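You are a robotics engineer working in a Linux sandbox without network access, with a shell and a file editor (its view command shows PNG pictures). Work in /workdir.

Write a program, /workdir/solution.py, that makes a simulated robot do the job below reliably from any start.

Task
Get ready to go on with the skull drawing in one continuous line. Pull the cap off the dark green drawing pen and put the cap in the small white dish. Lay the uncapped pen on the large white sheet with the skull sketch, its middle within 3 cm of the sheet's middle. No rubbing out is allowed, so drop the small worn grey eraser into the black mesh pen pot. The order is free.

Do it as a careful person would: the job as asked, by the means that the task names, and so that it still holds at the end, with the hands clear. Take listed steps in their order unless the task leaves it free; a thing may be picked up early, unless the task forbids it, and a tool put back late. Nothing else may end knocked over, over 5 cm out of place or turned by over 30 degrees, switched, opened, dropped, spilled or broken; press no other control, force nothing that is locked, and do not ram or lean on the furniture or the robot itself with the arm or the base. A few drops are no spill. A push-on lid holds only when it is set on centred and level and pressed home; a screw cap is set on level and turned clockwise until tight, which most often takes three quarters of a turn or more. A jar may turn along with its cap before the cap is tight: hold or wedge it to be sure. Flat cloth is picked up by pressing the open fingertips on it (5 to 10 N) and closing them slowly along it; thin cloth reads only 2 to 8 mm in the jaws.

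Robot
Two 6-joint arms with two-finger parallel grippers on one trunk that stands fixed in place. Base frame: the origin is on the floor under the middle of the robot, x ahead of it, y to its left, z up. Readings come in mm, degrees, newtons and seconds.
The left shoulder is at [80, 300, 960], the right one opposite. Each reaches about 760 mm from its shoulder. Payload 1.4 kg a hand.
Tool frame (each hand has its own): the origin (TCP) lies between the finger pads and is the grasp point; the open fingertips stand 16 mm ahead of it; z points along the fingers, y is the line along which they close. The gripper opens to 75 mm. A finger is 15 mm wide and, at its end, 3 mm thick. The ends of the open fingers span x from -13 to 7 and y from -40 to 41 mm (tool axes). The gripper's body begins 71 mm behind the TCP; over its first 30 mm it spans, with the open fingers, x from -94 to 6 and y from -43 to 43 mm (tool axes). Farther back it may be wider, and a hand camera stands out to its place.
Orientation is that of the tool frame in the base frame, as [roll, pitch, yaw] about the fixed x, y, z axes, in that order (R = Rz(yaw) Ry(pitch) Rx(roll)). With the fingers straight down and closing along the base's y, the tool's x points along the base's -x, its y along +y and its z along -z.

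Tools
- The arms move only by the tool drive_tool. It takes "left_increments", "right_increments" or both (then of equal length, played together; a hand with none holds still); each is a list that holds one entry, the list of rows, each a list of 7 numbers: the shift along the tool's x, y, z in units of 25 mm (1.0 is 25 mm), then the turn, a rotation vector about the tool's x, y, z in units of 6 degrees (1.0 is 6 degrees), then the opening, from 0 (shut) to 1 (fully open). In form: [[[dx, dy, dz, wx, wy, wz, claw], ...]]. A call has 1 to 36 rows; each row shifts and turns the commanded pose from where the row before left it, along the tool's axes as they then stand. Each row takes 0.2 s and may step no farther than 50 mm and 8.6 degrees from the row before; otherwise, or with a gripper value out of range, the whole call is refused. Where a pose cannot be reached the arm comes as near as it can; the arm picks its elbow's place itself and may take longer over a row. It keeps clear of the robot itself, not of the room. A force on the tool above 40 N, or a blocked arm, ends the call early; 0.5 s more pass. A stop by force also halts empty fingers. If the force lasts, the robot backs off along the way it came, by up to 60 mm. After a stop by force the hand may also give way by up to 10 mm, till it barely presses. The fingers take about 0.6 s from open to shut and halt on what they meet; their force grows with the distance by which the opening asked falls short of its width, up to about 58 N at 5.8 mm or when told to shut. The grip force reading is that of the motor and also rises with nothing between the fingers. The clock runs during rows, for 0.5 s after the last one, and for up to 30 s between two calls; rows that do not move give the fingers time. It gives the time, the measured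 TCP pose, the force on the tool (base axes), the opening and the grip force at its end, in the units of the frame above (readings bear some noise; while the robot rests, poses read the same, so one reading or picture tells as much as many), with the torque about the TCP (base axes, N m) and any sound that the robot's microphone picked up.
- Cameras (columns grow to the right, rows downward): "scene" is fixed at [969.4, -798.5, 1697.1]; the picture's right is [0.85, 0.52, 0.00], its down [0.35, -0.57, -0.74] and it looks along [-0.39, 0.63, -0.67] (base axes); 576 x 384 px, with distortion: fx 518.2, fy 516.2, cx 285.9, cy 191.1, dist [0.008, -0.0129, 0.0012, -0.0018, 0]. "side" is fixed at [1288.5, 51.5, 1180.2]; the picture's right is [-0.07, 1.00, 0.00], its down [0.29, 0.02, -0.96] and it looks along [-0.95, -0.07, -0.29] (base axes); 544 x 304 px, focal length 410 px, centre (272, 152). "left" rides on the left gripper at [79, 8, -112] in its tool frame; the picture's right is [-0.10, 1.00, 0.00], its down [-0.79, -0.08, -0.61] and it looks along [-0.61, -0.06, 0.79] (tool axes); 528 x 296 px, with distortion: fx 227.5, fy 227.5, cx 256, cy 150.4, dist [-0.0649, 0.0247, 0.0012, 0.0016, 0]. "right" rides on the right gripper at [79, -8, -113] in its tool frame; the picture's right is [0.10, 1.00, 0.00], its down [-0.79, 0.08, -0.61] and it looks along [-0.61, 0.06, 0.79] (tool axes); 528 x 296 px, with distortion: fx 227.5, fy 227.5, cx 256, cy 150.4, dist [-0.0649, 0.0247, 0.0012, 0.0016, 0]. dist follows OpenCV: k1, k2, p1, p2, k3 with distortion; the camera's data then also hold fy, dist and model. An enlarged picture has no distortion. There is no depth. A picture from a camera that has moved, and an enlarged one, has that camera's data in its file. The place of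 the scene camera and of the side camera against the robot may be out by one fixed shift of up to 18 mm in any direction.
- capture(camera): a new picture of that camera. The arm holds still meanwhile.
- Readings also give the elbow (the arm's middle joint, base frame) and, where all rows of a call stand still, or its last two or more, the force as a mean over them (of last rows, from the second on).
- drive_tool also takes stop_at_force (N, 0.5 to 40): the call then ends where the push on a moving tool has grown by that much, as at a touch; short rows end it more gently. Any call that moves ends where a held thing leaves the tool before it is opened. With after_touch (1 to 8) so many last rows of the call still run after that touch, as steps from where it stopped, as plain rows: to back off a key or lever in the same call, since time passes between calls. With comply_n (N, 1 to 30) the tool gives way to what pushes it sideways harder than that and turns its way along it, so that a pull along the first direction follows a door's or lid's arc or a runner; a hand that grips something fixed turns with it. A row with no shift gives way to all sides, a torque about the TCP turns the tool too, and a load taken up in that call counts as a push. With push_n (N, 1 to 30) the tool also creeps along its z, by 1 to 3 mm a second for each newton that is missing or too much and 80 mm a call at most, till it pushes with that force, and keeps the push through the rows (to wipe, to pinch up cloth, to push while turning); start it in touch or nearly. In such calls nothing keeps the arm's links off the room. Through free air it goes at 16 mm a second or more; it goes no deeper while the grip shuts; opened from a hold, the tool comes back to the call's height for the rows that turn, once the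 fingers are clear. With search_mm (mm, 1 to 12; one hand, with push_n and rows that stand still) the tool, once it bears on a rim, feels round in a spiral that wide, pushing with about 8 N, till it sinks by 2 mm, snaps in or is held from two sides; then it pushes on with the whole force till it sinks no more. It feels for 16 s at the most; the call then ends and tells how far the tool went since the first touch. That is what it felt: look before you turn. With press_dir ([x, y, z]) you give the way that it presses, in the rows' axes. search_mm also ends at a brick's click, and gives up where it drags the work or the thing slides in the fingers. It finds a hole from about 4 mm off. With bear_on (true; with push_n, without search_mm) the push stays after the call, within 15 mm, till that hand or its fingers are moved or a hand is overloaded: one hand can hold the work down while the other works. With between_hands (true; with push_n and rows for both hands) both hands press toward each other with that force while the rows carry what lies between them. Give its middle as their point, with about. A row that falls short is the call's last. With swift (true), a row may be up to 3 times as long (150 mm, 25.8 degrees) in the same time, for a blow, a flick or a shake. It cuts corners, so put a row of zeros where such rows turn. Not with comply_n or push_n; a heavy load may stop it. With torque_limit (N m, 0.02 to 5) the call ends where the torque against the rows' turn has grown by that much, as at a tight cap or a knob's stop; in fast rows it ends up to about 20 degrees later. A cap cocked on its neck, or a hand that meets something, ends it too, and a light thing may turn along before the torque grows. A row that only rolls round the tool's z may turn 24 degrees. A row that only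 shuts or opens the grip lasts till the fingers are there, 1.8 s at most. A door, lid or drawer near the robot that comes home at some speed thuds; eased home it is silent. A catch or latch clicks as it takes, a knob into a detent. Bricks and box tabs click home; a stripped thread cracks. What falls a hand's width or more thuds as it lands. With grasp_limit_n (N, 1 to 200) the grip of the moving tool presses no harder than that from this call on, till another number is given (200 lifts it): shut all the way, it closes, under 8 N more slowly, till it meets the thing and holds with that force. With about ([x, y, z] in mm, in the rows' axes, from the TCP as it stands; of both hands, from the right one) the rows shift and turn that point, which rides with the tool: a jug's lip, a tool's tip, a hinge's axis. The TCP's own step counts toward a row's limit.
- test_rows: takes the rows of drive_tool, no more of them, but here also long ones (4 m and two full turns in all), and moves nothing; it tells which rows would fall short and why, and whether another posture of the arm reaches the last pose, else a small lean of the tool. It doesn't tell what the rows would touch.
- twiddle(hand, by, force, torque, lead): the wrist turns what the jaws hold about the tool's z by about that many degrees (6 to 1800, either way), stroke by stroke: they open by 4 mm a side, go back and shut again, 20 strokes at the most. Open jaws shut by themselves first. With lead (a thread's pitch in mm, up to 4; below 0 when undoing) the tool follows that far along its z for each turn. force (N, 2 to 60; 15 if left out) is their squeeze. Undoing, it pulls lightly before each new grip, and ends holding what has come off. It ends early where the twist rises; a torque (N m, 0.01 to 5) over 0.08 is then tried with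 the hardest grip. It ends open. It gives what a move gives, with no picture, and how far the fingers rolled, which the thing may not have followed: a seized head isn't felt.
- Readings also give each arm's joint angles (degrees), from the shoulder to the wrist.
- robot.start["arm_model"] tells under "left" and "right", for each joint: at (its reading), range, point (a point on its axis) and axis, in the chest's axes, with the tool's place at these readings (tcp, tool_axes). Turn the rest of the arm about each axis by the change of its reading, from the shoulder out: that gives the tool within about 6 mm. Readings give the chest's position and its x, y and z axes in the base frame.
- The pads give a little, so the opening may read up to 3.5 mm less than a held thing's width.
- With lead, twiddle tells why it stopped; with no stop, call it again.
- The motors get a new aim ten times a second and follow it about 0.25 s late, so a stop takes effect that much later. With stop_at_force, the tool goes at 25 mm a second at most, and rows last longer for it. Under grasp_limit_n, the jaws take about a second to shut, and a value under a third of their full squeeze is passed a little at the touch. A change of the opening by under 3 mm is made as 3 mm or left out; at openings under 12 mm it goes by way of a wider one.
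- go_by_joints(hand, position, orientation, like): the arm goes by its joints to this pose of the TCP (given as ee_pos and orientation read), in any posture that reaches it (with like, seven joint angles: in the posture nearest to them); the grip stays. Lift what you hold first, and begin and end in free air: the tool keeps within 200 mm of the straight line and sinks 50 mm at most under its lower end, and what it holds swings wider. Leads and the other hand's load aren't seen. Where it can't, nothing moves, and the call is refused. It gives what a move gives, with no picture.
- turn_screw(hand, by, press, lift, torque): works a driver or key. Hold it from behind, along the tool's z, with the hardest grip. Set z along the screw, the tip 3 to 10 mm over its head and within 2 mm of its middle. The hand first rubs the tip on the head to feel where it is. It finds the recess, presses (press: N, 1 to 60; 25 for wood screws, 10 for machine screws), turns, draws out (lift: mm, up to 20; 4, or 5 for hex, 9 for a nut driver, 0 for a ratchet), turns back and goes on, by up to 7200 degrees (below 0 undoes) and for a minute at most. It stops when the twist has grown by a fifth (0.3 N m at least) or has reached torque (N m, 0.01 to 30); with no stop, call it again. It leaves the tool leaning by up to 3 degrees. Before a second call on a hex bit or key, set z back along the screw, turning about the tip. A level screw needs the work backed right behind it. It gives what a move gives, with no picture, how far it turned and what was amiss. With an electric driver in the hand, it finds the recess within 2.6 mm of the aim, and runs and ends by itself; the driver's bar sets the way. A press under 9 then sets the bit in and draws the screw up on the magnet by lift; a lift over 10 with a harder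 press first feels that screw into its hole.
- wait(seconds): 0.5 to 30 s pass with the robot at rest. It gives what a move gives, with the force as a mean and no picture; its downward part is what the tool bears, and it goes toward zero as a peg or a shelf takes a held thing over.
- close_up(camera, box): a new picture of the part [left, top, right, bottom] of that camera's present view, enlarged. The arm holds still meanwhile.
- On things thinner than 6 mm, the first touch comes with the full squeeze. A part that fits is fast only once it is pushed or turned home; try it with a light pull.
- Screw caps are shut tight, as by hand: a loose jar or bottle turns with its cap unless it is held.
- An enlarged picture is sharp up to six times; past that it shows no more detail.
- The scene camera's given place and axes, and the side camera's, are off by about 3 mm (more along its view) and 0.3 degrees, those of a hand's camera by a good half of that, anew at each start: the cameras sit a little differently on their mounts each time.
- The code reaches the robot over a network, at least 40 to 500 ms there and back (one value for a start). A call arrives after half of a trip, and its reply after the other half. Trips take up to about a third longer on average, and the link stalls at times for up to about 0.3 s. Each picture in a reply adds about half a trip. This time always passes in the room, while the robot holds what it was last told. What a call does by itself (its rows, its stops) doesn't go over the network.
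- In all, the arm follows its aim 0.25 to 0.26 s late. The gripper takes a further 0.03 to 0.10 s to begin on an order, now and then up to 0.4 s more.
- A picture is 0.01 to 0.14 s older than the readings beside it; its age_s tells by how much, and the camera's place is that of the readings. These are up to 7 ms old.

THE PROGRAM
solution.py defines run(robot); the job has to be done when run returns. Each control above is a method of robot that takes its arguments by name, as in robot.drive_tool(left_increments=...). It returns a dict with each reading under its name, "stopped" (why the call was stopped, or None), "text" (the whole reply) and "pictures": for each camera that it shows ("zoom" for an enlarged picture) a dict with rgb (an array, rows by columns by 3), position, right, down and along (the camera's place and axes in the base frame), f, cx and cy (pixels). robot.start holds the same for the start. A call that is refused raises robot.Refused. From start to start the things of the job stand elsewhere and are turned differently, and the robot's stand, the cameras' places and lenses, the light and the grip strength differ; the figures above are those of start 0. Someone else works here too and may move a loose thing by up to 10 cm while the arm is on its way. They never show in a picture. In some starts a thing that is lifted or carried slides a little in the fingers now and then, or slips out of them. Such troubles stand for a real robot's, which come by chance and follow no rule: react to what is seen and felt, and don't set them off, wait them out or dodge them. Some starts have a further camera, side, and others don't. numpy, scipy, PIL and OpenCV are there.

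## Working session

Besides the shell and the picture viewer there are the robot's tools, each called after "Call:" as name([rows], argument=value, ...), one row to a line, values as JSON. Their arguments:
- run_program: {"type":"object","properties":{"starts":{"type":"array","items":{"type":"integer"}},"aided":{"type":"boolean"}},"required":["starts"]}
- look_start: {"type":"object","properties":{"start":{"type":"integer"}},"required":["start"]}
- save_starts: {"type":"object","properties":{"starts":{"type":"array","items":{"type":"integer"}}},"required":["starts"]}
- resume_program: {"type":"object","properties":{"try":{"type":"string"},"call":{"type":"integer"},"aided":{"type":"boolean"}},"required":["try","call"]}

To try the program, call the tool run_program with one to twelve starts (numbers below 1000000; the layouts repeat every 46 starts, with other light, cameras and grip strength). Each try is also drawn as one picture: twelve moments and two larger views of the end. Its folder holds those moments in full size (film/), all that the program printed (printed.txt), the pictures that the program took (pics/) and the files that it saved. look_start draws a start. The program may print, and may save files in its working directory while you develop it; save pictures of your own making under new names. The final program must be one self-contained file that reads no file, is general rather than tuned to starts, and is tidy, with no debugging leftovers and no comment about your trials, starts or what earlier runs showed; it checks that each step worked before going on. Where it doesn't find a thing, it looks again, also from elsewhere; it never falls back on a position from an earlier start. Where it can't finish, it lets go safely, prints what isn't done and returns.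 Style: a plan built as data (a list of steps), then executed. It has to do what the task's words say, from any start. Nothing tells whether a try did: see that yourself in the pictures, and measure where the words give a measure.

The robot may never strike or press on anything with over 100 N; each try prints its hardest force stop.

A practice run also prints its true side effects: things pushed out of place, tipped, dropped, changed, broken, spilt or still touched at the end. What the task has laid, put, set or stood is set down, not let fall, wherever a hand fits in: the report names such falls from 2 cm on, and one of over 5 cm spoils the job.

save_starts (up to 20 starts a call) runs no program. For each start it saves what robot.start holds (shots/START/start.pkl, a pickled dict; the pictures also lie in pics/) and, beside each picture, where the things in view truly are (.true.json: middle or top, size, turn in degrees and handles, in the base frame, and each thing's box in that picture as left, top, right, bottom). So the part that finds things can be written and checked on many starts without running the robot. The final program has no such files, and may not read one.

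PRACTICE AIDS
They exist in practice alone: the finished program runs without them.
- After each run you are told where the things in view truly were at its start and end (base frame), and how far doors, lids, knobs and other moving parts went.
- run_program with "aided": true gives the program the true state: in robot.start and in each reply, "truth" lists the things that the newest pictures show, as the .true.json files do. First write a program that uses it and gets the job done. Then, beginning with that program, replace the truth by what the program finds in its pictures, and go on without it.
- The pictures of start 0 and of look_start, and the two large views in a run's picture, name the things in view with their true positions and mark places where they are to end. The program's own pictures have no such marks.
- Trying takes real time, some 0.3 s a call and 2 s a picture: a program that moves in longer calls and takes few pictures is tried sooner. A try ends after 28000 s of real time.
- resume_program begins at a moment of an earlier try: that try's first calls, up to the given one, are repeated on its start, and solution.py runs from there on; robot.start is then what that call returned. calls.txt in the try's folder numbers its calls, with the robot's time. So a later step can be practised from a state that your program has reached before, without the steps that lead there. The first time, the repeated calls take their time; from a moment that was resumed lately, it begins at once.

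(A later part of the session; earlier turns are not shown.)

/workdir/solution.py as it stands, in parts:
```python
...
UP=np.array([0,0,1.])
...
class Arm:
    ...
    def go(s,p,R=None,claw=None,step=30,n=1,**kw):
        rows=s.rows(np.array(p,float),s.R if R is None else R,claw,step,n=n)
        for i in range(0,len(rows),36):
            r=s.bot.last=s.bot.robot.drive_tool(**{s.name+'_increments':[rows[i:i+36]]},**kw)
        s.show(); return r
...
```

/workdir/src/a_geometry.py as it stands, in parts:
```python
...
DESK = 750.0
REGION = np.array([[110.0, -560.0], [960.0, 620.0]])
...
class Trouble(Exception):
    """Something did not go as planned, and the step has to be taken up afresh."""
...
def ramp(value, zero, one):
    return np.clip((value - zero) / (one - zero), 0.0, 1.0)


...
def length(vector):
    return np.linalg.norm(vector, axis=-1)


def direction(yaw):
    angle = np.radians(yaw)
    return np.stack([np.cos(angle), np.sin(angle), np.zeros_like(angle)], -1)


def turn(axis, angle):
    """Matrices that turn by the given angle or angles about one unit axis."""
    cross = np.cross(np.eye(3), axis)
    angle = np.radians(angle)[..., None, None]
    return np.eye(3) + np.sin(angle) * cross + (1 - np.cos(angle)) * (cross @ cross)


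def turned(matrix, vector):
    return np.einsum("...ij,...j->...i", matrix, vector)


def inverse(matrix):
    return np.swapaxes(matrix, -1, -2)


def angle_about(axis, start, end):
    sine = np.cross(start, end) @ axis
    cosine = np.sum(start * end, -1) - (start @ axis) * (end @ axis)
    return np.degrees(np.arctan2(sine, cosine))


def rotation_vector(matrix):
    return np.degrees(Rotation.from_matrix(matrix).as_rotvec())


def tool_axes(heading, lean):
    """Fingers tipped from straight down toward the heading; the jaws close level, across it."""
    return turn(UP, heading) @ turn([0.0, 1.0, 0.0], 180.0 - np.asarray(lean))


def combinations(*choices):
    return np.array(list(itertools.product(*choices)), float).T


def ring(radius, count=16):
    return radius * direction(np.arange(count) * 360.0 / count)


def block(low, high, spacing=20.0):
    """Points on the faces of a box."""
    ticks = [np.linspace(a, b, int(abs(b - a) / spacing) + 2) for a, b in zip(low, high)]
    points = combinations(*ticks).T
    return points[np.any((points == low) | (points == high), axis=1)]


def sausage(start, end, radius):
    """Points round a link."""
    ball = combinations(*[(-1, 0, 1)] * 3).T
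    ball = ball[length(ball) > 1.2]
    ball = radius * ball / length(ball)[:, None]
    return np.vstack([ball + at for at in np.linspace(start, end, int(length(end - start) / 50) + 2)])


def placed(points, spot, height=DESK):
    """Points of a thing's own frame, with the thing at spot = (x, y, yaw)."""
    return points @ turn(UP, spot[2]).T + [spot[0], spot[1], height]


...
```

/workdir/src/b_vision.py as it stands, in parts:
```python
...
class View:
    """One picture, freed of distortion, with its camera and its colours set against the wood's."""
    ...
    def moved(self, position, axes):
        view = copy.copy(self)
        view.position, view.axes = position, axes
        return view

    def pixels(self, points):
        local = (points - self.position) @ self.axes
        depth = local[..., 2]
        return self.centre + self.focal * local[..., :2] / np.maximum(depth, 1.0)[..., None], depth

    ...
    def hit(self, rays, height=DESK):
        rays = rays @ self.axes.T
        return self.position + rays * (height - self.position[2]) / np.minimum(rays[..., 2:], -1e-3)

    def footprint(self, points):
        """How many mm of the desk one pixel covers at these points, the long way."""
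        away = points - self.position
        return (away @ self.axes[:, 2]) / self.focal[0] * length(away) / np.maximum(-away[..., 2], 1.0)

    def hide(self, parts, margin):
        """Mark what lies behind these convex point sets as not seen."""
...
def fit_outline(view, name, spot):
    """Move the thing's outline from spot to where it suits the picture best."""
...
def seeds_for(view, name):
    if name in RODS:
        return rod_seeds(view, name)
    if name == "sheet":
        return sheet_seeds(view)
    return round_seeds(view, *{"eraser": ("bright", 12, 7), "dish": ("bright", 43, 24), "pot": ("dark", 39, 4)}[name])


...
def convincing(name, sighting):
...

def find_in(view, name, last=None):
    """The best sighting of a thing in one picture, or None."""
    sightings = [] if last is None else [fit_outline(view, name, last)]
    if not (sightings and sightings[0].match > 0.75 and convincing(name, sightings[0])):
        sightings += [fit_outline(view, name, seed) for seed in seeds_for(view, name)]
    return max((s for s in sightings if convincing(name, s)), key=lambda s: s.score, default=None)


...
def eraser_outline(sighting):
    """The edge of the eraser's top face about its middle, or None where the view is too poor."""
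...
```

```bash
cd /workdir; cat > src/c_arms.py <<'E'


# ---------------------------------------------------------------------------- a model of the arms

FULL_OPENING = 75.0
NIP = np.array([0.0, 0.0, 11.0])
TIPS = np.array([[-6.5, 0.0, 16.0], [6.5, 0.0, 16.0]])
FINGER = {"depth": (-71, -55, -34, -16, 0, 16), "back": (-94, -94, -58, -40, -23, -6.5),
          "thickness": (29, 29, 19, 12, 7, 3)}
BODY = [block((-94, -43, -101), (6.5, 43, -71)), block((-94, -30, -200), (-15, 30, -101))]
CAMERA = block((69, -18, -123), (90, 18, -101))
CROSSBAR = np.array([[-150.0, -435.0, 795.0], [165.0, 435.0, 880.0]])


def fingers(opening):
    """Both fingers, cut into convex slices, in the tool's frame."""
    cuts = []
    for depth in np.linspace(-71, 16, 11):
        back, thickness = (np.interp(depth, FINGER["depth"], FINGER[key]) for key in ("back", "thickness"))
        cuts.append(combinations(np.linspace(back, 6.5, 5), (opening / 2, opening / 2 + thickness), [depth]).T)
    return [np.vstack(pair) * [1, side, 1] for pair in zip(cuts, cuts[1:]) for side in (1, -1)]


def carried(points, position, axes):
    """Points of the tool's frame, with the tool at one or many poses."""
    return position[..., None, :] + points @ inverse(axes)


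def holding_pose(way, floor):
    """The tool's pose at a thing, with the fingertips at the height floor.

    A way is the thing's spot (x, y, yaw) and a grip: the hand's heading against the thing's yaw,
    its lean, and the place along the thing where the jaws close. Many ways stand in columns.
    """
    x, y, yaw, facing, lean, along = way
    axes = tool_axes(yaw + facing, lean)
    position = np.stack([x, y, 0 * x], -1) + np.asarray(along)[..., None] * direction(yaw) - axes @ NIP
    position[..., 2] = floor - (axes[..., 2, :] @ TIPS.T).min(-1)
    return position, axes


class Linkage:
    """One arm's six joints: a swing, three parallel hinges, a tilt and a roll."""

    def __init__(self, model, chest):
        used = np.flatnonzero(length(np.array(model["axis"])) > 0.5)
        self.rest, self.limits, axes = (np.array(model[key], float)[used] for key in ("at", "range", "axis"))
        self.axes = axes / length(axes)[:, None]
        self.points = np.array(model["point"])[used] + chest
        self.tcp = np.array(model["tcp"]) + chest
        self.tool = Rotation.from_matrix(np.array(model["tool_axes"]).T).as_matrix()
        self.wrist = self.points[4] + self.axes[4] * ((self.points[5] - self.points[4]) @ self.axes[4])
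        self.upper, self.fore = np.diff(self.points[1:4], axis=0)
        self.bend = angle_about(self.axes[1], self.upper, self.fore)
        self.limits[2, 0] = self.rest[2] - self.bend + 18.0

    def chain(self, joints):
        """Where each joint and the tool are, and the tool's axes."""
        matrix, places = np.eye(3), [self.points[0]]
        links = np.diff([*self.points, self.tcp], axis=0)
        for axis, link, angle in zip(self.axes, links, np.moveaxis(joints - self.rest, -1, 0)):
            matrix = matrix @ turn(axis, angle)
            places.append(places[-1] + matrix @ link)
        return places, matrix @ self.tool

    def pose(self, joints):
        places, axes = self.chain(joints)
        return places[-1], axes

    def joints(self, position, axes):
        """The angles for one or many poses; the elbow comes out straight where the arm is too short."""
        swing_axis, hinge, _, _, tilt_axis, roll_axis = self.axes
        base, shoulder, _, knuckle = self.points[:4]
        whole = axes @ self.tool.T
        wrist = position + whole @ (self.wrist - self.tcp)
        swing = angle_about(swing_axis, self.wrist - base, wrist - base)
        back = turn(swing_axis, -swing)
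        whole, wrist = back @ whole, turned(back, wrist - base) + base
        pointing = whole @ roll_axis
        tilt = np.degrees(np.arcsin(np.clip(pointing @ hinge, -1, 1)) - np.arcsin(roll_axis @ hinge))
        tilt = tilt * np.sign(np.cross(tilt_axis, roll_axis) @ hinge)
        pitch = angle_about(hinge, turn(tilt_axis, tilt) @ roll_axis, pointing)
        left_over = inverse(turn(hinge, pitch) @ turn(tilt_axis, tilt)) @ whole
        roll = angle_about(roll_axis, tilt_axis, left_over @ tilt_axis)
        reach = wrist + turn(hinge, pitch) @ (knuckle - self.wrist) - shoulder
        upper, fore = length(self.upper), length(self.fore)
        cosine = np.clip((length(reach) ** 2 - upper ** 2 - fore ** 2) / (2 * upper * fore), -1, 1)
        bend = np.degrees(np.arccos(cosine)) - self.bend
        lift = angle_about(hinge, self.upper + turn(hinge, bend) @ self.fore, reach)
        return self.rest + np.stack([swing, lift, bend, pitch - lift - bend, tilt, roll], -1)

    def strain(self, joints):
        """A cost that grows as joints near their ends, and is infinite at them."""
        room = np.minimum(joints - self.limits[:, 0], self.limits[:, 1] - joints)
        return np.where(room.min(-1) > 6, np.sum(ramp(room, 36, 6) ** 2, -1) * 4, np.inf)

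    def between(self, start, end, stride):
        """Postures from start (left out) to end, one for each row of a call."""
        position, axes = self.pose(np.linspace(start, end, 21))
        pace = max(length(np.diff(position, axis=0)).max() / stride,
                   length(rotation_vector(inverse(axes[:-1]) @ axes[1:])).max() / 6.5)
        return np.linspace(start, end, int(20 * pace) + 2)[1:]


# ---------------------------------------------------------------------------- where the hands truly are

class Calibration:
    """A Kalman filter for the scene camera's shift (3 numbers) and each arm's joint errors (6).

    The map of the grain stays as the scene camera drew it; to_map and from_map allow for the shift.
    """

    def __init__(self, eye):
        self.eye = np.array(eye, float)
        self.state = np.zeros(15)
        self.spread = np.diag([9.0] * 3 + [1.8] * 12) ** 2
        self.postures = {}
        self.grain = self.bare = None

    def draw_map(self, views):
        total = weight = 1e-6
        for view in views:
            grain, mask = view.moved(self.eye, view.axes).grain(*REGION)
            share = np.float32(view.focal[0] / 500) ** 3
            total, weight = total + share * grain, weight + share * mask
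        self.grain, self.bare = total / weight, weight > 0.01

    def scale(self, state):
        return 1 + state[2] / (self.eye[2] - DESK)

    def from_map(self, xy, state):
        return self.eye[:2] + state[:2] + (xy - self.eye[:2]) * self.scale(state)

    def to_map(self, xy, state):
        return self.eye[:2] + (xy - self.eye[:2] - state[:2]) / self.scale(state)

    @staticmethod
    def corrected(view, hand, joints, state):
        """A hand's view, moved from where the joint readings put it to where the state puts it."""
        (read, read_axes), (true, true_axes) = map(hand.linkage.pose, (joints, joints + state[hand.slot]))
        change = true_axes @ read_axes.T
        return view.moved(true + change @ (view.position - read), change @ view.axes)

    def matches(self, view, state, half, search):
        """Rays to patches of grain in a view, and where the map has the same patches."""
        view = view.moved(np.r_[self.to_map(view.position[:2], state),
                                DESK + (view.position[2] - DESK) / self.scale(state)], view.axes)
        ahead = view.position[:2] + 200 * view.axes[:2, 2]
        low, high = np.clip(np.round([ahead - 320, ahead + 320]), *REGION)
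        grain, mask = view.grain(low, high)
        wide = half + search
        known = np.pad(self.grain, wide)
        points, found = [], []
        for y, x in itertools.product(*(range(half, size - half, half) for size in grain.shape)):
            patch = np.s_[y - half:y + half, x - half:x + half]
            left, top = np.int32(low - REGION[0]) + (x, y)
            if mask[patch].mean() < 0.8 or not self.bare[top, left]:
                continue
            score = cv2.matchTemplate(known[top:top + 2 * wide, left:left + 2 * wide], grain[patch], cv2.TM_CCORR)
            _, best, _, (i, j) = cv2.minMaxLoc(score)
            if 0 < i < 2 * search and 0 < j < 2 * search:
                before, after = score[[j, j - 1], [i - 1, i]], score[[j, j + 1], [i + 1, i]]
                points.append(np.r_[low + (x, y), DESK])
                found.append(low + (x + i, y + j) - search + (after - before) / (4 * best - 2 * (before + after) + 1e-6))
        points = np.reshape(points, (-1, 3))
        return view.rays(view.pixels(points)[0]), np.reshape(found, (-1, 2)), np.maximum(view.footprint(points) / 2, 1)

    def update(self, view, hand, joints):
        """Learn from a hand's picture taken at these joint readings; False where its grain isn't known."""
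        spread = self.spread.copy()
        travel = np.abs(joints - self.postures.get(hand.name, joints)).max()
        spread[hand.slot, hand.slot] += np.eye(6) * np.interp(travel, (0, 40), (0.1, 0.4)) ** 2
        prior, state = np.linalg.inv(spread), self.state
        chance = np.random.default_rng(0)
        for half, search, tolerance in ((20, 45, 4.0), (20, 15, 3.0), (14, 6, 2.0)):
            rays, found, blur = self.matches(self.corrected(view, hand, joints, state), state, half, search)
            if len(rays) < 8:
                return False

            def misses(at):
                seen = self.corrected(view, hand, joints, at).hit(rays)[:, :2]
                return (seen - self.from_map(found, at)) / blur[:, None]

            def solve(chosen, noise):
                rows = slopes[chosen].reshape(-1, 15) / noise
                weight = prior + rows.T @ rows
                pull = prior @ (self.state - state) - rows.T @ miss[chosen].ravel() / noise
                return np.linalg.solve(weight, pull), weight

            def merit(step):
                change = state + step - self.state
                return np.sum(length(miss + slopes @ step) < tolerance) - 0.1 * change @ prior @ change

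            miss = misses(state)
            slopes = np.stack([(misses(state + 0.01 * unit) - miss) / 0.01 for unit in np.eye(15)], -1)
            step = max((solve(chance.choice(len(rays), 3, replace=False), 1.0)[0] for _ in range(300)), key=merit)
            for _ in range(2):
                agree = length(miss + slopes @ step) < tolerance
                step, weight = solve(agree, max(1.0, 0.2 * np.sqrt(agree.sum())))
            state = state + step
        if agree.sum() < max(12, 0.4 * len(rays)):
            return False
        self.state, self.spread, self.postures[hand.name] = state, np.linalg.inv(weight), joints
        return True
E
cat > dev/t6.py <<'E'
import sys,time,pickle,os; sys.path.insert(0,'dev')
exec(open('src/a_geometry.py').read()+open('src/b_vision.py').read()+open('src/c_arms.py').read())
np.set_printoptions(suppress=True,linewidth=190,precision=1)
S=pickle.load(open('shots/1/start.pkl','rb'))
class H: pass
for st in (1,2):
    S=pickle.load(open(f'shots/{st}/start.pkl','rb'))
    hs={}
    for n,sl in(('left',slice(3,9)),('right',slice(9,15))):
        h=H(); h.name=n; h.slot=sl; h.linkage=Linkage(S['arm_model'][n],S['chest position']); hs[n]=h
        q=np.random.uniform(h.linkage.limits[:,0]*.6+h.linkage.limits[:,1]*.4-20,h.linkage.limits[:,0]*.4+h.linkage.limits[:,1]*.6+20,(500,6))
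        p,R=h.linkage.pose(q); q2=h.linkage.joints(p,R); p2,R2=h.linkage.pose(q2); print('ik',np.percentile(abs(q-q2).max(1),[50,90,100]),np.percentile(length(p-p2),[50,90,100]))
    L=pickle.load(open(f'runs/003_start{st}/log.pkl','rb'))
    c=Calibration(L[0]['pic']['position']); c.draw_map([View(e['pic']) for e in L[:5]])
    es=[dict(cam=n,pic=S['pictures'][n],read=S,tag='start',truth=None) for n in hs]+L[6:]
    for e in es:
        if e['cam'] not in hs: continue
        h=hs[e['cam']]; r=e['read']; p=np.array(r[h.name+'_ee_pos']); R=Rotation.from_euler('xyz',r[h.name+'_orientation'],degrees=True).as_matrix()
        q=h.linkage.joints(p,R); v=View(e['pic']); v.hide([carried(x,p,R) for x in fingers(r[h.name+'_gripper_width'])+BODY],2)
        p0=h.linkage.pose(q+c.state[h.slot])[0]
        t=time.time(); ok=c.update(v,h,q); t=time.time()-t
        p1=h.linkage.pose(q+c.state[h.slot])[0]
        v2=c.corrected(v,h,q,c.state); out=''
        for nm,tn in {'capped pen':'drawing pen','eraser':'worn eraser','dish':'mixing dish','pot':'pen pot'}.items():
            s=find_in(v2,nm); T={t['name']:t for t in e['truth'] or []}
            if s is not None: out+=' %s %.2f/%.2f %s'%(nm[:3],s.match,s.seen,(s.spot[:2]-T[tn]['centre'][:2]) if tn in T else '?')
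        print(h.name[0],e['tag'],ok,'%.1fs'%t,'innov',p1-p0,'s',c.state[:3],'dq',c.state[h.slot],out)
E
python3 dev/t6.py
```

```text
ik [0. 0. 0.] [0. 0. 0.]
ik [0. 0. 0.] [0. 0. 0.]
l start True 0.4s innov [-10.2   6.3   0.5] s [  4.   -4.8 -13.8] dq [-0.1 -0.3  0.8  1.5  1.7 -1.2] 
r start True 0.4s innov [ 2.5 -0.8 -1.4] s [  9.6  -5.7 -14.9] dq [ 0.4 -1.   1.5 -2.2  1.3  0.7]  era 0.72/1.00 ?
l hover True 0.4s innov [-0.9  2.4  0.5] s [ 10.1  -5.9 -13.3] dq [-0.1  0.4 -0.4  1.7  1.7 -1.2]  cap 0.69/0.93 [15.9 17.1] era 0.66/1.00 [ 1.5 -5.2]
l hover True 0.5s innov [ 0.7  2.7 -0.9] s [  8.   -3.1 -14.4] dq [-0.4  0.5 -0.3  1.6  1.9 -1.4]  cap 0.80/1.00 [-3.3  3. ]
l hover True 0.5s innov [-0.8 -0.4 -0.3] s [  7.   -5.3 -13.9] dq [-0.1  0.3  0.1  1.3  2.2 -1.1]  cap 0.74/0.80 [-3.9  1.9]
l hover True 0.3s innov [-2.8 -6.  -2. ] s [  6.4  -6.3 -13.6] dq [ 0.5  0.3  0.4  1.5  1.9 -1.1] 
l hover True 0.4s innov [1.3 1.3 0.3] s [  5.1  -6.7 -14.2] dq [ 0.2  0.   0.6  1.2  2.1 -0.9]  era 0.53/1.00 [ 71.4 528.4] dis 0.91/0.71 [-6.4  0.4]
l pen True 0.7s innov [ 1.2  1.6 -1.5] s [ -1.   -0.5 -19.2] dq [ 0.1  0.4  0.3  1.4  2.4 -0.9]  cap 0.84/1.00 [-10.5   1.8] era 0.79/1.00 [-8.  2.] dis 0.82/1.00 [-5.   2.6]
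l pen True 0.5s innov [-0.  -2.7  0.5] s [ -2.8  -0.  -19.9] dq [ 0.4  0.4  0.2  1.1  2.5 -0.8]  cap 0.87/1.00 [-11.1   2.4] era 0.61/1.00 [-10.1  -0.2]
r hover True 0.5s innov [-0.9  1.6 -2.3] s [ -2.4   0.8 -20.4] dq [ 1.5 -2.1  4.1 -3.5  1.6  1.9]  cap 0.87/1.00 [-6.2  6.4] pot 0.69/0.95 [-8.9  4.8]
r hover True 0.6s innov [ 0.8  2.3 -3.2] s [ -2.9   0.6 -21.7] dq [ 1.8 -1.4  3.6 -3.7  1.9  2.1]  cap 0.86/1.00 [-6.7  3.6] era 0.71/0.83 [-5.4  3.1] dis 0.65/0.88 [230.2 431.6] pot 0.50/0.75 [-6.8  5.2]
r hover True 0.4s innov [ 0.2 -5.5  2.9] s [ -2.   -0.1 -21.6] dq [ 1.3 -1.7  3.5 -3.2  2.1  1.2] 
r hover True 0.5s innov [ 3.3  5.  -3.7] s [  0.4  -2.  -22.4] dq [ 1.5  0.2  1.2 -2.3  2.7  0.9]  era 0.59/0.87 [ 73. 522.]
r cap True 0.6s innov [-0.7  0.8  0.9] s [  0.7  -2.4 -22.5] dq [ 1.3  0.   1.2 -2.3  2.1  1.7]  cap 0.86/1.00 [-2.2  0.5] era 0.72/1.00 [-0.5  0.6] dis 0.88/0.95 [-2.2 -2. ]
r cap True 0.4s innov [2.4 0.6 3.9] s [  1.7  -3.1 -21.8] dq [ 1.4 -0.4  0.7 -1.5  2.5  0.7]  cap 0.78/1.00 [ 7.3 10. ] era 0.53/0.88 [-262.   339.2]
ik [0. 0. 0.] [0. 0. 0.]
ik [0. 0. 0.] [0. 0. 0.]
l start True 0.5s innov [-9.2  2.   2. ] s [ 4.1 -0.6 -7.6] dq [ 0.5 -0.5  0.7  1.5  1.5 -0.6]  cap 0.65/0.96 ?
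r start True 0.4s innov [-11.6  -3.    3.2] s [  0.8   0.6 -10.8] dq [ 0.2 -0.2  0.1  2.8  1.1 -0.7]  cap 0.82/0.64 ? era 0.78/1.00 ?
l hover True 0.5s innov [-0.3 -0.4  0.8] s [  0.7  -0.3 -10.8] dq [ 0.5 -0.8  1.   1.3  1.6 -0.6]  cap 0.73/1.00 [-7.5 -1.6]
l hover True 0.5s innov [ 0.1  0.  -1.5] s [  0.5  -0.3 -11.6] dq [ 0.6 -0.5  1.   1.2  1.7 -0.6]  cap 0.81/0.98 [-7.6 -0.7] era 0.63/1.00 [-8.  -5.2]
l hover True 0.4s innov [ 1.4 -0.2  0.1] s [  1.1   0.4 -11.8] dq [ 0.5 -0.4  0.7  1.2  1.7 -0.7]  cap 0.72/0.91 [-7.2 -0.4]
l hover False 0.1s innov [0. 0. 0.] s [  1.1   0.4 -11.8] dq [ 0.5 -0.4  0.7  1.2  1.7 -0.7] 
l hover True 0.5s innov [-0.1  0.5  0. ] s [  0.6   0.3 -12.5] dq [ 0.4 -0.4  0.7  1.3  1.7 -0.7]  era 0.64/0.74 [104.  273.1] dis 0.85/0.55 [-1.2 -1.2]
l pen True 0.7s innov [ 1.2  2.5 -2.3] s [ -2.7   2.1 -16. ] dq [ 0.1 -0.2  0.8  1.2  1.7 -1. ]  cap 0.83/1.00 [-10.3   1.1] dis 0.85/1.00 [-7.2  3.6]
l pen True 0.5s innov [-0.4 -2.2 -1.7] s [ -4.    1.6 -17. ] dq [ 0.4 -0.   0.8  0.9  2.  -0.8]  cap 0.86/1.00 [-11.5   0.7] dis 0.66/1.00 [-152.  -113.6]
r hover True 0.5s innov [ 0.9 -3.3  0.5] s [ -4.4   0.9 -16.7] dq [ 0.4  0.2 -0.1  2.7  1.3 -0.3]  cap 0.86/1.00 [-6.8  4.1] era 0.79/1.00 [-8.5  1. ] pot 0.79/0.51 [-4.2  4.5]
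r hover True 0.6s innov [ 1.1 -2.1 -1.3] s [ -4.5   0.3 -16.3] dq [ 0.2  0.3 -0.   2.6  1.6 -0.5]  cap 0.85/0.98 [-8.   2.2] era 0.82/1.00 [-9.5  0.5] dis 0.90/0.61 [-4.9 -0.6]
r hover True 0.5s innov [-2.8  2.3 -0.3] s [ -4.3   0.2 -16. ] dq [ 0.5  0.1  0.2  3.   1.5 -0.6]  pot 0.72/1.00 [-8.1  0.9]
r hover True 0.5s innov [ 3.8 -2.4 -3.6] s [ -3.8  -0.6 -15.4] dq [ 0.1  0.7  0.   3.1  1.6 -1.1]  era 0.52/1.00 [ -1.6 498.4] dis 0.85/1.00 [-9.2 -2. ]
r cap True 0.5s innov [-2.1  3.3  0.9] s [ -2.6   0.4 -14.8] dq [ 0.4  0.7 -0.3  3.2  1.5 -0.6]  cap 0.86/1.00 [-8.   1.6] era 0.69/0.86 [ -2.4 496.7] dis 0.87/0.87 [-7.   0.2] pot 0.74/0.47 [-2.   4.5]
r cap True 0.4s innov [ 2.2 -0.7 -0.1] s [ -2.4   0.6 -14.7] dq [ 0.2  0.9 -0.7  3.4  1.5 -1. ]  cap 0.82/1.00 [-6.   4.2] dis 0.64/0.82 [305.2 -85.2]
```

```bash
cd /workdir; cat > src/d_hands.py <<'E'


# ---------------------------------------------------------------------------- moving a hand

@dataclass
class Load:
    name: str
    grip: np.ndarray      # facing, lean, along
    width: float          # what the jaws read when they took it


def points_in_hand(name, grip):
    position, axes = holding_pose(np.r_[0.0, 0.0, 0.0, grip], 0.0)
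    return (SHAPES[name].points[::2] - position) @ axes


class Hand:
    """One arm. Poses and joint angles are the true ones, as far as the calibration knows them."""

    def __init__(self, desk, name, slot):
        self.desk, self.name, self.slot = desk, name, slot
        self.linkage = Linkage(desk.reading["arm_model"][name], desk.reading["chest position"])
        self.side = np.sign(self.linkage.points[0][1])
        self.opening = FULL_OPENING
        self.load = None

    @property
    def other(self):
        return next(hand for hand in self.desk.hands if hand is not self)

    @property
    def width(self):
        return self.desk.reading[f"{self.name}_gripper_width"]

    @property
    def read_joints(self):
        position, orientation = (self.desk.reading[f"{self.name}_{key}"] for key in ("ee_pos", "orientation"))
        return self.linkage.joints(np.array(position), Rotation.from_euler("xyz", orientation, degrees=True).as_matrix())

    @property
    def joints(self):
        return self.read_joints + self.desk.calibration.state[self.slot]

    @property
    def pose(self):
        return self.linkage.pose(self.joints)

    def parts(self):
        """The hand and its arm as convex point sets in the base frame."""
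        places, axes = self.linkage.chain(self.joints)
        links = [sausage(start, end, 45) for start, end in zip(places[1:5], places[2:6])]
        return [carried(part, places[-1], axes) for part in [*fingers(self.width), *BODY, CAMERA]] + links

    def room(self, position, axes, opening, ignore=(), load=None):
        """Least distance of the hand, at each pose, from the things on the desk and from the robot."""
        shape = [np.unique(np.vstack(fingers(opening)), axis=0), *BODY, CAMERA]
        if load:
            shape.append(points_in_hand(load.name, load.grip))
        points = carried(np.vstack(shape), position, axes)
        gaps = [length(points - np.clip(points, *CROSSBAR))]
        gaps += [SHAPES[name].gap(points, spot) for name, spot in self.desk.spots.items()
                 if SHAPES[name].wall and name not in ignore]
        if self.other.name not in ignore:
            gaps.append(cKDTree(np.vstack(self.other.parts())).query(points, distance_upper_bound=60)[0])
        return np.min(gaps, (0, -1)), points[..., 2].min(-1) - DESK

    def strain(self, ways, floor):
        """The joints' cost of each way of standing at a thing, and of hovering over it."""
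        position, axes = holding_pose(ways, floor)
        return sum(self.linkage.strain(self.linkage.joints(position + rise * UP, axes)) for rise in (0, HOVER))

    def rate(self, ways, floor, opening, ignore, extra=0.0, load=None):
        """The cost of each way, with the room round the hand counted in for the likeliest."""
        rough = self.strain(ways, floor) + extra
        best = np.argsort(rough)[:min(250, np.isfinite(rough).sum())]
        cost = np.full(len(rough), np.inf)
        if len(best):
            position, axes = holding_pose(ways[:, best], floor)
            room = np.min([self.room(position + rise * UP, axes, opening, (*ignore, self.other.name), load)[0]
                           for rise in (0, HOVER / 2, HOVER)], 0)
            cost[best] = np.where(room > 3, rough[best] + 12 * ramp(room, 22, 3) ** 2, np.inf)
        return cost

    def detour(self, ways, floor):
        """A small cost for the distance that the joints have to go."""
        return length(self.linkage.joints(*holding_pose(ways, floor)) - self.joints) / 80

    def rows(self, path):
        joints = np.vstack([self.joints, path]) - self.desk.calibration.state[self.slot]
        position, axes = self.linkage.pose(joints)
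        shifts = turned(inverse(axes[:-1]), np.diff(position, axis=0)) / 25
        turns = rotation_vector(inverse(axes[:-1]) @ axes[1:]) / 6
        return np.c_[shifts, turns, np.full(len(shifts), self.opening / FULL_OPENING)].tolist()

    def line(self, position, axes, count):
        return np.linspace(self.joints, self.linkage.joints(position, axes), count + 1)[1:]

    def move(self, position, axes, stride=15.0):
        self.desk.drive({self: self.linkage.between(self.joints, self.linkage.joints(position, axes), stride)})

    def settle(self, position, axes, within):
        """Make up for the sag and the friction that leave the soft arm off its aim."""
        for _ in range(3):
            at, at_axes = self.pose
            if length(position - at) < within and length(rotation_vector(at_axes.T @ axes)) < within:
                return
            self.move(position, axes)

    def rise(self, height):
        """Go straight up till the TCP is at least this high over the desk."""
        position, axes = self.pose
        if position[2] < DESK + height - 5:
            self.move(np.r_[position[:2], DESK + height], axes)

    def travel(self, position, axes):
        """Go to a pose by the lowest route that keeps clear of everything."""
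        ends = [self.pose, (position, axes)]
        for level in (0, 70, 120, 170, 220):
            raised = [(np.r_[at[:2], max(at[2], DESK + level)], at_axes) for at, at_axes in ends]
            stops = [self.linkage.joints(*pose) for pose in (ends[0], *raised, ends[1])]
            legs = [(a, b) for a, b in zip(stops, stops[1:]) if np.abs(b - a).max() > 0.05]
            if not legs:
                return
            path = np.vstack([self.linkage.between(a, b, 20 if self.load else 35) for a, b in legs])
            if np.isfinite(self.linkage.strain(np.array(stops[1:-1]))[1]) and self.is_clear(path):
                self.desk.drive({self: path})
                return
        raise Trouble(f"the {self.name} hand has no clear route")

    def is_clear(self, path):
        """Whether a path keeps its distance, which may shrink toward ends that lie close to things."""
        position, axes = self.linkage.pose(np.vstack([self.joints, path]))
        ignore = [self.load.name] if self.load else []
        gone = np.r_[0, np.cumsum(length(np.diff(position, axis=0)))]
        return all(np.all(room >= np.minimum(wanted, np.minimum(room[0] + gone / 6, room[-1] + (gone[-1] - gone) / 6) - 4))
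                   for room, wanted in zip(self.room(position, axes, self.width, ignore, self.load), (30, 24)))

    def touch_down(self, position, axes):
        """Sink slowly until the fingertips, or what they hold, meet the surface that the pose is on."""
        for _ in range(3):
            goal = position - 7 * UP
            count = int(length(goal - self.pose[0]) / 2.5) + 1
            self.desk.drive({self: self.line(goal, axes, count)}, stop_at_force=6)
            if self.pose[0][2] < position[2] + 5:
                return
        raise Trouble(f"the {self.name} hand is held up above its aim")

    def set_jaws(self, opening, rows=1, **options):
        start, self.opening = self.width, opening
        steps = [[0.0] * 6 + [float(np.clip(width / FULL_OPENING, 0, 1))]
                 for width in np.linspace(start, opening, rows + 1)[1:]]
        self.desk.call("drive_tool", **{f"{self.name}_increments": [steps]}, **options)

    def grasp(self, name, grip):
        handling = HANDLING[name]
        self.set_jaws(0.0, grasp_limit_n=handling.squeeze)
        if not handling.widths[0] < self.width < handling.widths[1]:
            raise Trouble(f"the jaws read {self.width:.0f} mm, which is not the {name}")
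        self.load = Load(name, grip, self.width)

    def release(self):
        self.load = None
        self.set_jaws(self.width + 14, rows=4)

    def check_load(self):
        if self.load and self.width < 0.6 * self.load.width:
            name, self.load = self.load.name, None
            raise Trouble(f"the {name} slipped out of the {self.name} hand")

    def park(self):
        """Stand off to the side, out of the scene camera's way."""
        position = np.array([300.0, 480.0 * self.side, DESK + 200])
        if length(self.pose[0] - position) > 40:
            self.rise(HOVER + 20)
            self.travel(position, tool_axes(30 * self.side, 0))


# ---------------------------------------------------------------------------- looking

class Desk:
    """The robot at its desk: its readings, its pictures, and where it has seen the things."""

    def __init__(self, robot):
        self.robot = robot
        self.reading = dict(robot.start)
        self.camera = View(robot.start["pictures"]["scene"])
        self.calibration = Calibration(self.camera.position)
        self.hands = [Hand(self, "left", slice(3, 9)), Hand(self, "right", slice(9, 15))]
        self.spots = {}

    def call(self, control, **arguments):
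        try:
            reply = getattr(self.robot, control)(**arguments)
        except self.robot.Refused as refusal:
            raise Trouble(f"{control} was refused: {refusal}") from refusal
        self.reading.update(reply)
        return reply

    def drive(self, paths, **options):
        """Play paths of joint angles, one for each hand that moves; True where a touch ended them."""
        rows = {f"{hand.name}_increments": hand.rows(path) for hand, path in paths.items()}
        for first in range(0, max(map(len, rows.values())), 36):
            stopped = self.call("drive_tool", **{key: [value[first:first + 36]] for key, value in rows.items()},
                                **options)["stopped"]
            for hand in self.hands:
                hand.check_load()
            if stopped and "stop_at_force" in options:
                return True
            if stopped:
                raise Trouble(f"a move was stopped: {stopped}")
        return False

    def scene_view(self, points=None):
        """A picture from the scene camera, enlarged to these points if any are given."""
        shift = self.calibration.state[:3]
        if points is None:
            picture = self.call("capture", camera="scene")["pictures"]["scene"]
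        else:
            pixels = self.camera.pixels(points - shift)[0]
            size = np.array(self.camera.size, float)
            half = size / 2 * np.clip(np.max(np.ptp(pixels, axis=0) / size), 1 / 6, 1)
            middle = np.clip((pixels.min(0) + pixels.max(0)) / 2, half, size - half)
            picture = self.call("close_up", camera="scene", box=[*map(float, middle - half), *map(float, middle + half)])
            picture = picture["pictures"]["zoom"]
        view = View(picture)
        view.position += shift
        for hand in self.hands:
            view.hide(hand.parts(), 8)
        return view

    def close_view(self, name, spot):
        points = placed(SHAPES[name].points, spot)
        return self.scene_view(np.vstack([points + offset for offset in ring(55, 4)]))

    def tiles(self):
        """Four enlarged pictures that cover the desk."""
        middle = REGION.mean(0)
        return [self.scene_view(block([*middle + corner - 170, DESK], [*middle + corner + 170, DESK], 500))
                for corner in combinations((-165, 130), (-210, 190)).T]

    def hand_view(self, hand):
        """A picture from a hand, which also brings the calibration up to date."""
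        picture = self.call("capture", camera=hand.name)["pictures"][hand.name]
        return self.learn_from(View(picture), hand, hand.read_joints)

    def learn_from(self, view, hand, joints):
        calibration, before = self.calibration, self.calibration.state
        view.hide([carried(part, *hand.linkage.pose(joints)) for part in fingers(hand.width) + BODY], 2)
        calibration.corrected(view, hand, joints, before).hide(hand.other.parts(), 6)
        if calibration.update(view, hand, joints):
            for spot in self.spots.values():
                spot[:2] = calibration.from_map(calibration.to_map(spot[:2], before), calibration.state)
        return calibration.corrected(view, hand, joints, calibration.state)

    def search_views(self):
        """Ever more thorough looks at the desk."""
        yield self.scene_view()
        for hand in self.hands:
            hand.park()
        yield self.scene_view()
        yield from self.tiles()
        for hand in self.hands:
            for x, y, heading in LOOKOUTS:
                hand.travel(np.array([x, y * hand.side, DESK + 170]), tool_axes(heading * hand.side, 0))
                yield self.hand_view(hand)
            hand.park()

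    def find(self, name, views=()):
        """Look for a thing in the views given, then in more and more, and note where it is."""
        for view in itertools.chain(views, self.search_views()):
            sighting = find_in(view, name, self.spots.get(name))
            if sighting and name != "sheet":
                sighting = find_in(self.close_view(name, sighting.spot), name, sighting.spot) or sighting
            if sighting:
                self.spots[name] = sighting.spot
                return sighting
        self.spots.pop(name, None)
        raise Trouble(f"the {name} is nowhere to be seen")

    def follow(self, name, view):
        """Note where a thing is, if the view shows it at or near its last place."""
        sighting = find_in(view, name, self.spots[name], within=140)
        if sighting:
            self.spots[name] = sighting.spot
        return sighting
E
cat > src/e_job.py <<'E'


# ---------------------------------------------------------------------------- picking up and setting down

@dataclass
class Handling:
    widths: tuple         # what the jaws may read on it
    opening: float        # how wide they come down on it
    squeeze: float        # N
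    facings: tuple        # headings of the hand against the thing's yaw


@dataclass
class Target:
    floor: float          # height of the fingertips as they let go
    tilts: tuple          # by how much the hand's lean may differ from that at the grasp
    solid: bool = True    # whether the hand sinks till it touches


HOVER = 40.0
LOOKOUTS = ((330, 260, 0), (330, 60, -20), (450, 120, -20), (450, 300, 10), (260, 260, -70))
LEANS = np.arange(-16.0, 45.0, 6.0)
HANDLING = {
    "eraser": Handling((14, 34), 52, 20, range(0, 360, 10)),
    "capped pen": Handling((7, 19), 38, 40, (0, 180)),
    "pen": Handling((7, 15), 38, 40, (0, 180)),
    "cap": Handling((7, 19), 38, 25, (0, 180)),
}
TARGETS = {
    "pot": Target(DESK + POT_HEIGHT - 12, range(-40, 81, 10), solid=False),
    "dish": Target(DESK + DISH_FLOOR, (-16, -8, 0, 8, 16)),
    "sheet": Target(DESK + 1, (0,)),
}
CAP_GRIPS = combinations([180], [36, 42], [66])
BARREL_GRIPS = combinations([0], [37], [-18])
CAP_MIDDLE = 59.0


def pair_up(spots, grips):
    """Every grip at every spot, as ways."""
    spots, grips = np.reshape(spots, (3, -1)), np.reshape(grips, (3, -1))
    return np.vstack([np.repeat(spots, grips.shape[1], 1), np.tile(grips, spots.shape[1])])


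class Job:
    def __init__(self, robot):
        self.desk = Desk(robot)
        self.spots = self.desk.spots
        self.eraser_edge = None
        self.free = None
        self.capped = True
        self.delivered = set()

    def holder(self, name):
        return next((hand for hand in self.desk.hands if hand.load and hand.load.name == name), None)

    def descend(self, hand, name, choose, floor, heights):
        """Come down over a thing by stages, looking anew at each; gives the way to stand at it."""
        way, stage = choose(), 0
        for _ in range(9):
            position, axes = holding_pose(way, floor)
            position = position + heights[stage] * UP
            (hand.move if stage else hand.travel)(position, axes)
            hand.settle(position, axes, 2.5 if stage == len(heights) - 1 else 8)
            seen = self.desk.follow(name, self.desk.hand_view(hand)) if name != "sheet" else None
            if stage == 0 or not seen:
                view = self.desk.scene_view()
                for thing in set(TARGETS) - {name}:
                    self.desk.follow(thing, view)
                if not (seen or self.desk.follow(name, view) or stage):
                    raise Trouble(f"the {name} is no longer where it was")
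            last, way = way, choose()
            (before, before_axes), (after, after_axes) = holding_pose(last, floor), holding_pose(way, floor)
            if length(after - before) > 14 or length(rotation_vector(before_axes.T @ after_axes)) > 14:
                hand.rise(before[2] - DESK + HOVER)
                stage = 0
            elif stage == len(heights) - 1:
                return way
            else:
                stage += 1
        raise Trouble(f"the {name} doesn't stay put")

    def pick_costs(self, hand, name, grips, extra=0.0):
        ways = pair_up(self.spots[name], grips)
        if name == "eraser" and self.eraser_edge is not None:
            widths = np.ptp(self.eraser_edge @ direction(ways[2] + ways[3] + 90)[:, :2].T, axis=0)
            extra = extra + (widths - widths.min()) * 1.5
        extra = extra + hand.detour(ways, DESK)
        return ways, hand.rate(ways, DESK, HANDLING[name].opening, [name], extra)

    def take(self, hand, name, grips, extra=0.0, heights=(120, HOVER, 15)):
        """Close the jaws on a thing that lies on the desk, by the best of the grips."""
        def choose():
            ways, cost = self.pick_costs(hand, name, grips, extra)
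            if not np.isfinite(cost.min()):
                raise Trouble(f"the {self.name} hand can't get at the {name}")
            return ways[:, cost.argmin()]

        hand.set_jaws(HANDLING[name].opening)
        way = self.descend(hand, name, choose, DESK, heights)
        position, axes = holding_pose(way, DESK)
        hand.settle(position + heights[-1] * UP, axes, 1.5)
        hand.touch_down(position, axes)
        hand.grasp(name, way[3:])

    def lift(self, hand):
        name = hand.load.name
        hand.rise(HOVER + 16)
        self.spots.pop(name, None)

    def fetch(self, name, target=None):
        """Pick a thing up by its middle, if possible so that the same hand can bring it to the target."""
        sighting = self.desk.find(name)
        if name == "eraser":
            self.eraser_edge = eraser_outline(sighting)
        grips = combinations(HANDLING[name].facings, LEANS, [0])
        offers = []
        for hand in self.desk.hands:
            if hand.load:
                continue
            extra = np.abs(grips[1] - 8) / 25
            if target:
                onward = [hand.strain(self.ways_to(target, (0, lean, 0)), TARGETS[target].floor).min() for lean in LEANS]
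                extra = extra + np.interp(grips[1], LEANS, np.minimum(onward, 40))
            offers.append((self.pick_costs(hand, name, grips, extra)[1].min(), hand, extra))
        cost, hand, extra = min(offers, key=lambda offer: offer[0], default=(np.inf, None, None))
        if not np.isfinite(cost):
            raise Trouble(f"no hand can get at the {name}")
        hand.other.park()
        self.take(hand, name, grips, extra)
        self.lift(hand)
        return hand

    def ways_to(self, target, grip):
        facing, lean, along = grip
        x, y, _ = self.spots[target]
        leans = [lean + tilt for tilt in TARGETS[target].tilts if -25 < lean + tilt < 85]
        return combinations([x], [y], range(0, 360, 10), [facing], leans, [along])

    def delivery_costs(self, hand, target):
        floor, load = TARGETS[target].floor, hand.load
        ways = self.ways_to(target, load.grip)
        extra = hand.detour(ways, floor) + np.abs(ways[4] - load.grip[1]) / (4 if TARGETS[target].solid else 40)
        return ways, hand.rate(ways, floor, load.width + 14, [load.name], extra)

    def deliver(self, hand, target):
        """Bring what the hand holds to its target and let go there."""
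        def choose():
            ways, cost = self.delivery_costs(hand, target)
            if not np.isfinite(cost.min()):
                raise Trouble(f"the {hand.name} hand can't get at the {target}")
            return ways[:, cost.argmin()]

        floor, name = TARGETS[target].floor, hand.load.name
        way = self.descend(hand, target, choose, floor, (50, 30) if target != "sheet" else (HOVER,))
        position, axes = holding_pose(way, floor)
        hand.move(position + 14 * UP, axes)
        hand.settle(position + 14 * UP, axes, 2)
        (hand.touch_down if TARGETS[target].solid else hand.move)(position, axes)
        hand.release()
        self.delivered.add(name)
        if TARGETS[target].solid:
            self.spots[name] = way[:3].copy()
        hand.rise(position[2] - DESK + HOVER + 15)

    def set_aside(self, hand, taker=None, grips=None):
        """Set the load on a bare part of the desk, still held, where taker can get at it by one of the grips."""
        load = hand.load
        spots = combinations(range(280, 601, 20), range(-260, 261, 20), range(0, 360, 15))
        outline = SHAPES[load.name].points[::10]
        points = spots[:2].T[:, None] + (outline @ inverse(turn(UP, spots[2])))[..., :2]
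        cells = self.desk.calibration.to_map(points, self.desk.calibration.state) - REGION[0]
        free = self.free[np.int32(cells[..., 1]), np.int32(cells[..., 0])].min(-1)
        spots, free = spots[:, free > 4], free[free > 4]
        ways = pair_up(spots, load.grip)
        extra = 8 * ramp(free, 35, 0) ** 2 + hand.detour(ways, DESK)
        if taker:
            extra += taker.strain(pair_up(spots, grips), DESK).reshape(len(free), -1).min(1)
        cost = hand.rate(ways, DESK, load.width + 14, [load.name], extra, load)
        if taker:
            onward = taker.rate(pair_up(spots, grips), DESK, HANDLING[load.name].opening, [load.name],
                                np.repeat(cost, grips.shape[1]))
            cost = onward.reshape(len(free), -1).min(1)
        if not np.isfinite(cost.min(initial=np.inf)):
            raise Trouble(f"there is no room to set the {load.name} down")
        way = ways[:, cost.argmin()]
        position, axes = holding_pose(way, DESK)
        hand.travel(position + HOVER * UP, axes)
        self.desk.hand_view(hand)
        hand.move(position + 14 * UP, axes)
        hand.settle(position + 14 * UP, axes, 2)
        hand.touch_down(position, axes)
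        self.spots[load.name] = way[:3].copy()

    def move_to(self, name, target):
        hand = self.holder(name) or self.fetch(name, target)
        hand.other.park()
        self.deliver(hand, target)
        hand.park()

    # ------------------------------------------------------------------------ the steps

    def survey(self):
        desk = self.desk
        first = [(View(desk.reading["pictures"][hand.name]), hand, hand.read_joints) for hand in desk.hands]
        for hand in desk.hands:
            hand.park()
        views = [desk.scene_view(), *desk.tiles()]
        desk.calibration.draw_map(views)
        for name in ("sheet", "dish", "pot", "eraser", "capped pen"):
            desk.find(name, views)
        bare = np.uint8(desk.calibration.bare)
        outlines = {name: np.int32(placed(SHAPES[name].points, spot)[:, :2] - REGION[0]) for name, spot in self.spots.items()}
        for name in ("eraser", "capped pen"):
            cv2.polylines(bare, [cv2.convexHull(outlines[name])], True, 1, 40)
        known = cv2.fillConvexPoly(np.zeros_like(bare), cv2.convexHull(np.vstack(list(outlines.values()))), 1)
        self.free = cv2.distanceTransform(cv2.morphologyEx(bare, cv2.MORPH_CLOSE, np.ones((5, 5))) & known, cv2.DIST_L2, 3)
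        for view, hand, joints in first:
            desk.learn_from(view, hand, joints)

    def uncap(self):
        pen_hand = min(self.desk.hands, key=lambda hand: length(hand.linkage.points[0][:2] - self.spots["sheet"][:2]))
        cap_hand = pen_hand.other
        pen_hand.park()
        self.desk.find("capped pen")
        self.take(cap_hand, "capped pen", CAP_GRIPS, np.abs(CAP_GRIPS[1] - 42) / 4)
        self.lift(cap_hand)
        self.set_aside(cap_hand, pen_hand, BARREL_GRIPS)
        self.take(pen_hand, "capped pen", BARREL_GRIPS, heights=(90, HOVER, 15))
        ahead = direction(self.spots["capped pen"][2])
        hands = ((cap_hand, 1), (pen_hand, -1))
        self.desk.drive({hand: hand.line(hand.pose[0] + 18 * UP, hand.pose[1], 4) for hand, _ in hands})
        self.desk.drive({hand: hand.line(hand.pose[0] + 42 * sign * ahead + 6 * UP, hand.pose[1], 14) for hand, sign in hands})
        pen_hand.load.name, cap_hand.load.name = "pen", "cap"
        cap_hand.load.grip = cap_hand.load.grip - (0, 0, CAP_MIDDLE)
        del self.spots["capped pen"]
        self.capped = False
        self.desk.drive({hand: hand.line(hand.pose[0] + 20 * UP, hand.pose[1], 3) for hand, _ in hands})


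def run(robot):
    job = Job(robot)
    job.survey()
    job.move_to("eraser", "pot")
    job.uncap()
    job.deliver(job.holder("pen"), "sheet")
    job.move_to("cap", "dish")
E
python3 - <<'E'
import re
p='/workdir/src/b_vision.py'; s=open(p).read()
s=s.replace('''def find_in(view, name, last=None):
    """The best sighting of a thing in one picture, or None."""
    sightings = [] if last is None else [fit_outline(view, name, last)]
    if not (sightings and sightings[0].match > 0.75 and convincing(name, sightings[0])):
        sightings += [fit_outline(view, name, seed) for seed in seeds_for(view, name)]
''','''def find_in(view, name, last=None, within=np.inf):
    """The best sighting of a thing in one picture, no farther than within from its last spot, or None."""
    sightings = [] if last is None else [fit_outline(view, name, last)]
    if not (sightings and sightings[0].match > 0.75 and convincing(name, sightings[0])):
        sightings += [fit_outline(view, name, seed) for seed in seeds_for(view, name)
                      if last is None or length(seed[:2] - last[:2]) < within]
''')
open(p,'w').write(s)
E
cat > dev/hooks.py <<'E'


# ============ practice hooks (never in the final file)
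import pickle, time, traceback
np.set_printoptions(suppress=True, linewidth=200, precision=1)
LOG = []; LINES = []; VERBOSE = globals().get('VERBOSE', 0)
TN = {'capped pen': 'drawing pen', 'pen': 'drawing pen', 'cap': 'pen cap', 'eraser': 'worn eraser', 'dish': 'mixing dish', 'pot': 'pen pot', 'sheet': 'drawing sheet'}
def say(*a, level=1):
    s = ' '.join(str(x) for x in a); LINES.append(s)
    if level <= VERBOSE: print(s)
_call = Desk.call; NCALL = [0]
def call(self, control, **kw):
    r = _call(self, control, **kw); NCALL[0] += 1
    if control == 'drive_tool':
        for h in self.hands:
            k = h.name + '_increments'
            if k in kw:
                p, R = h.pose
                say(' ', NCALL[0], r['t'], h.name[0], 'n%d' % len(kw[k][0]), p, 'lean %.1f' % np.degrees(np.arccos(-R[2, 2])), 'roll %.1f' % np.degrees(np.arcsin(R[2, 1])), 'F', r[h.name + '_ft_force'], 'w', h.width, r[h.name + '_gripper_force'],
                    {a: b for a, b in kw.items() if 'incr' not in a} or '', r['stopped'] or '', r['text'][r['text'].find('sound'):][:80] if 'sound' in r['text'] else '', level=2)
    else:
        pic = dict(list(r['pictures'].values())[0]); pic['rgb'] = cv2.imencode('.png', pic['rgb'])[1]
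        LOG.append(dict(n=NCALL[0], cam=kw.get('camera'), zoom=control == 'close_up', pic=pic, truth=r.get('truth'), state=self.calibration.state.copy(), spots={k: v.copy() for k, v in self.spots.items()},
                        read={k: v for k, v in self.reading.items() if k not in ('pictures', 'truth', 'text')}))
        say(' ', NCALL[0], r['t'], control, kw.get('camera'), 'pic', len(LOG) - 1, level=3)
    return r
Desk.call = call
_upd = Calibration.update
def upd(self, view, hand, joints):
    p0 = hand.linkage.pose(joints + self.state[hand.slot])[0]; ok = _upd(self, view, hand, joints)
    say('   cal', hand.name[0], ok, hand.linkage.pose(joints + self.state[hand.slot])[0] - p0, 's', self.state[:3], level=2)
    if LOG and LOG[-1]['cam'] == hand.name: LOG[-1]['state'] = self.state.copy()
    return ok
Calibration.update = upd
_fi = find_in
def find_in(view, name, last=None, *a, **k):
    s = _fi(view, name, last, *a, **k)
    T = {t['name']: t for t in (LOG[-1]['truth'] or [])} if LOG else {}
    say('   see', name, 'pic', len(LOG) - 1, None if s is None else '%s %.2f/%.2f' % (s.spot, s.match, s.seen), ('true', T[TN[name]].get('centre')) if TN[name] in T else '', level=2)
    return s
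def traced(cls, name):
    f = getattr(cls, name)
    def g(self, *a, **k):
        say(name, *[getattr(x, 'name', x) for x in a if isinstance(x, (str, Hand))], level=1)
        try: return f(self, *a, **k)
        except Trouble as e:
            if not hasattr(e, 'told'): e.told = 1; say('!! call', NCALL[0], name, e, level=0)
            raise
    setattr(cls, name, g)
for n in ('take', 'deliver', 'set_aside', 'uncap', 'fetch', 'survey'): traced(Job, n)
_run = run
def run(robot):
    t = time.process_time()
    try: _run(robot)
    except Exception: print(traceback.format_exc()[-1500:])
    finally:
        print('calls', NCALL[0], 'pics', len(LOG), 'cpu %.0f' % (time.process_time() - t))
        pickle.dump(LOG, open('log.pkl', 'wb')); open('trace.txt', 'w').write('\n'.join(LINES))
E
cat > dev/build.sh <<'E'
#!/bin/bash
# build.sh [verbosity]  -> practice build;  build.sh final -> clean file
cd /workdir
cat src/*.py > solution.py
if [ "$1" != final ]; then echo "VERBOSE=${1:-0}" >> solution.py; cat dev/hooks.py >> solution.py; for f in "${@:2}"; do cat $f >> solution.py; done; fi
python3 -m py_compile solution.py && wc -l solution.py
E
chmod +x dev/build.sh; dev/build.sh 0
```

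```text
1244 solution.py
```

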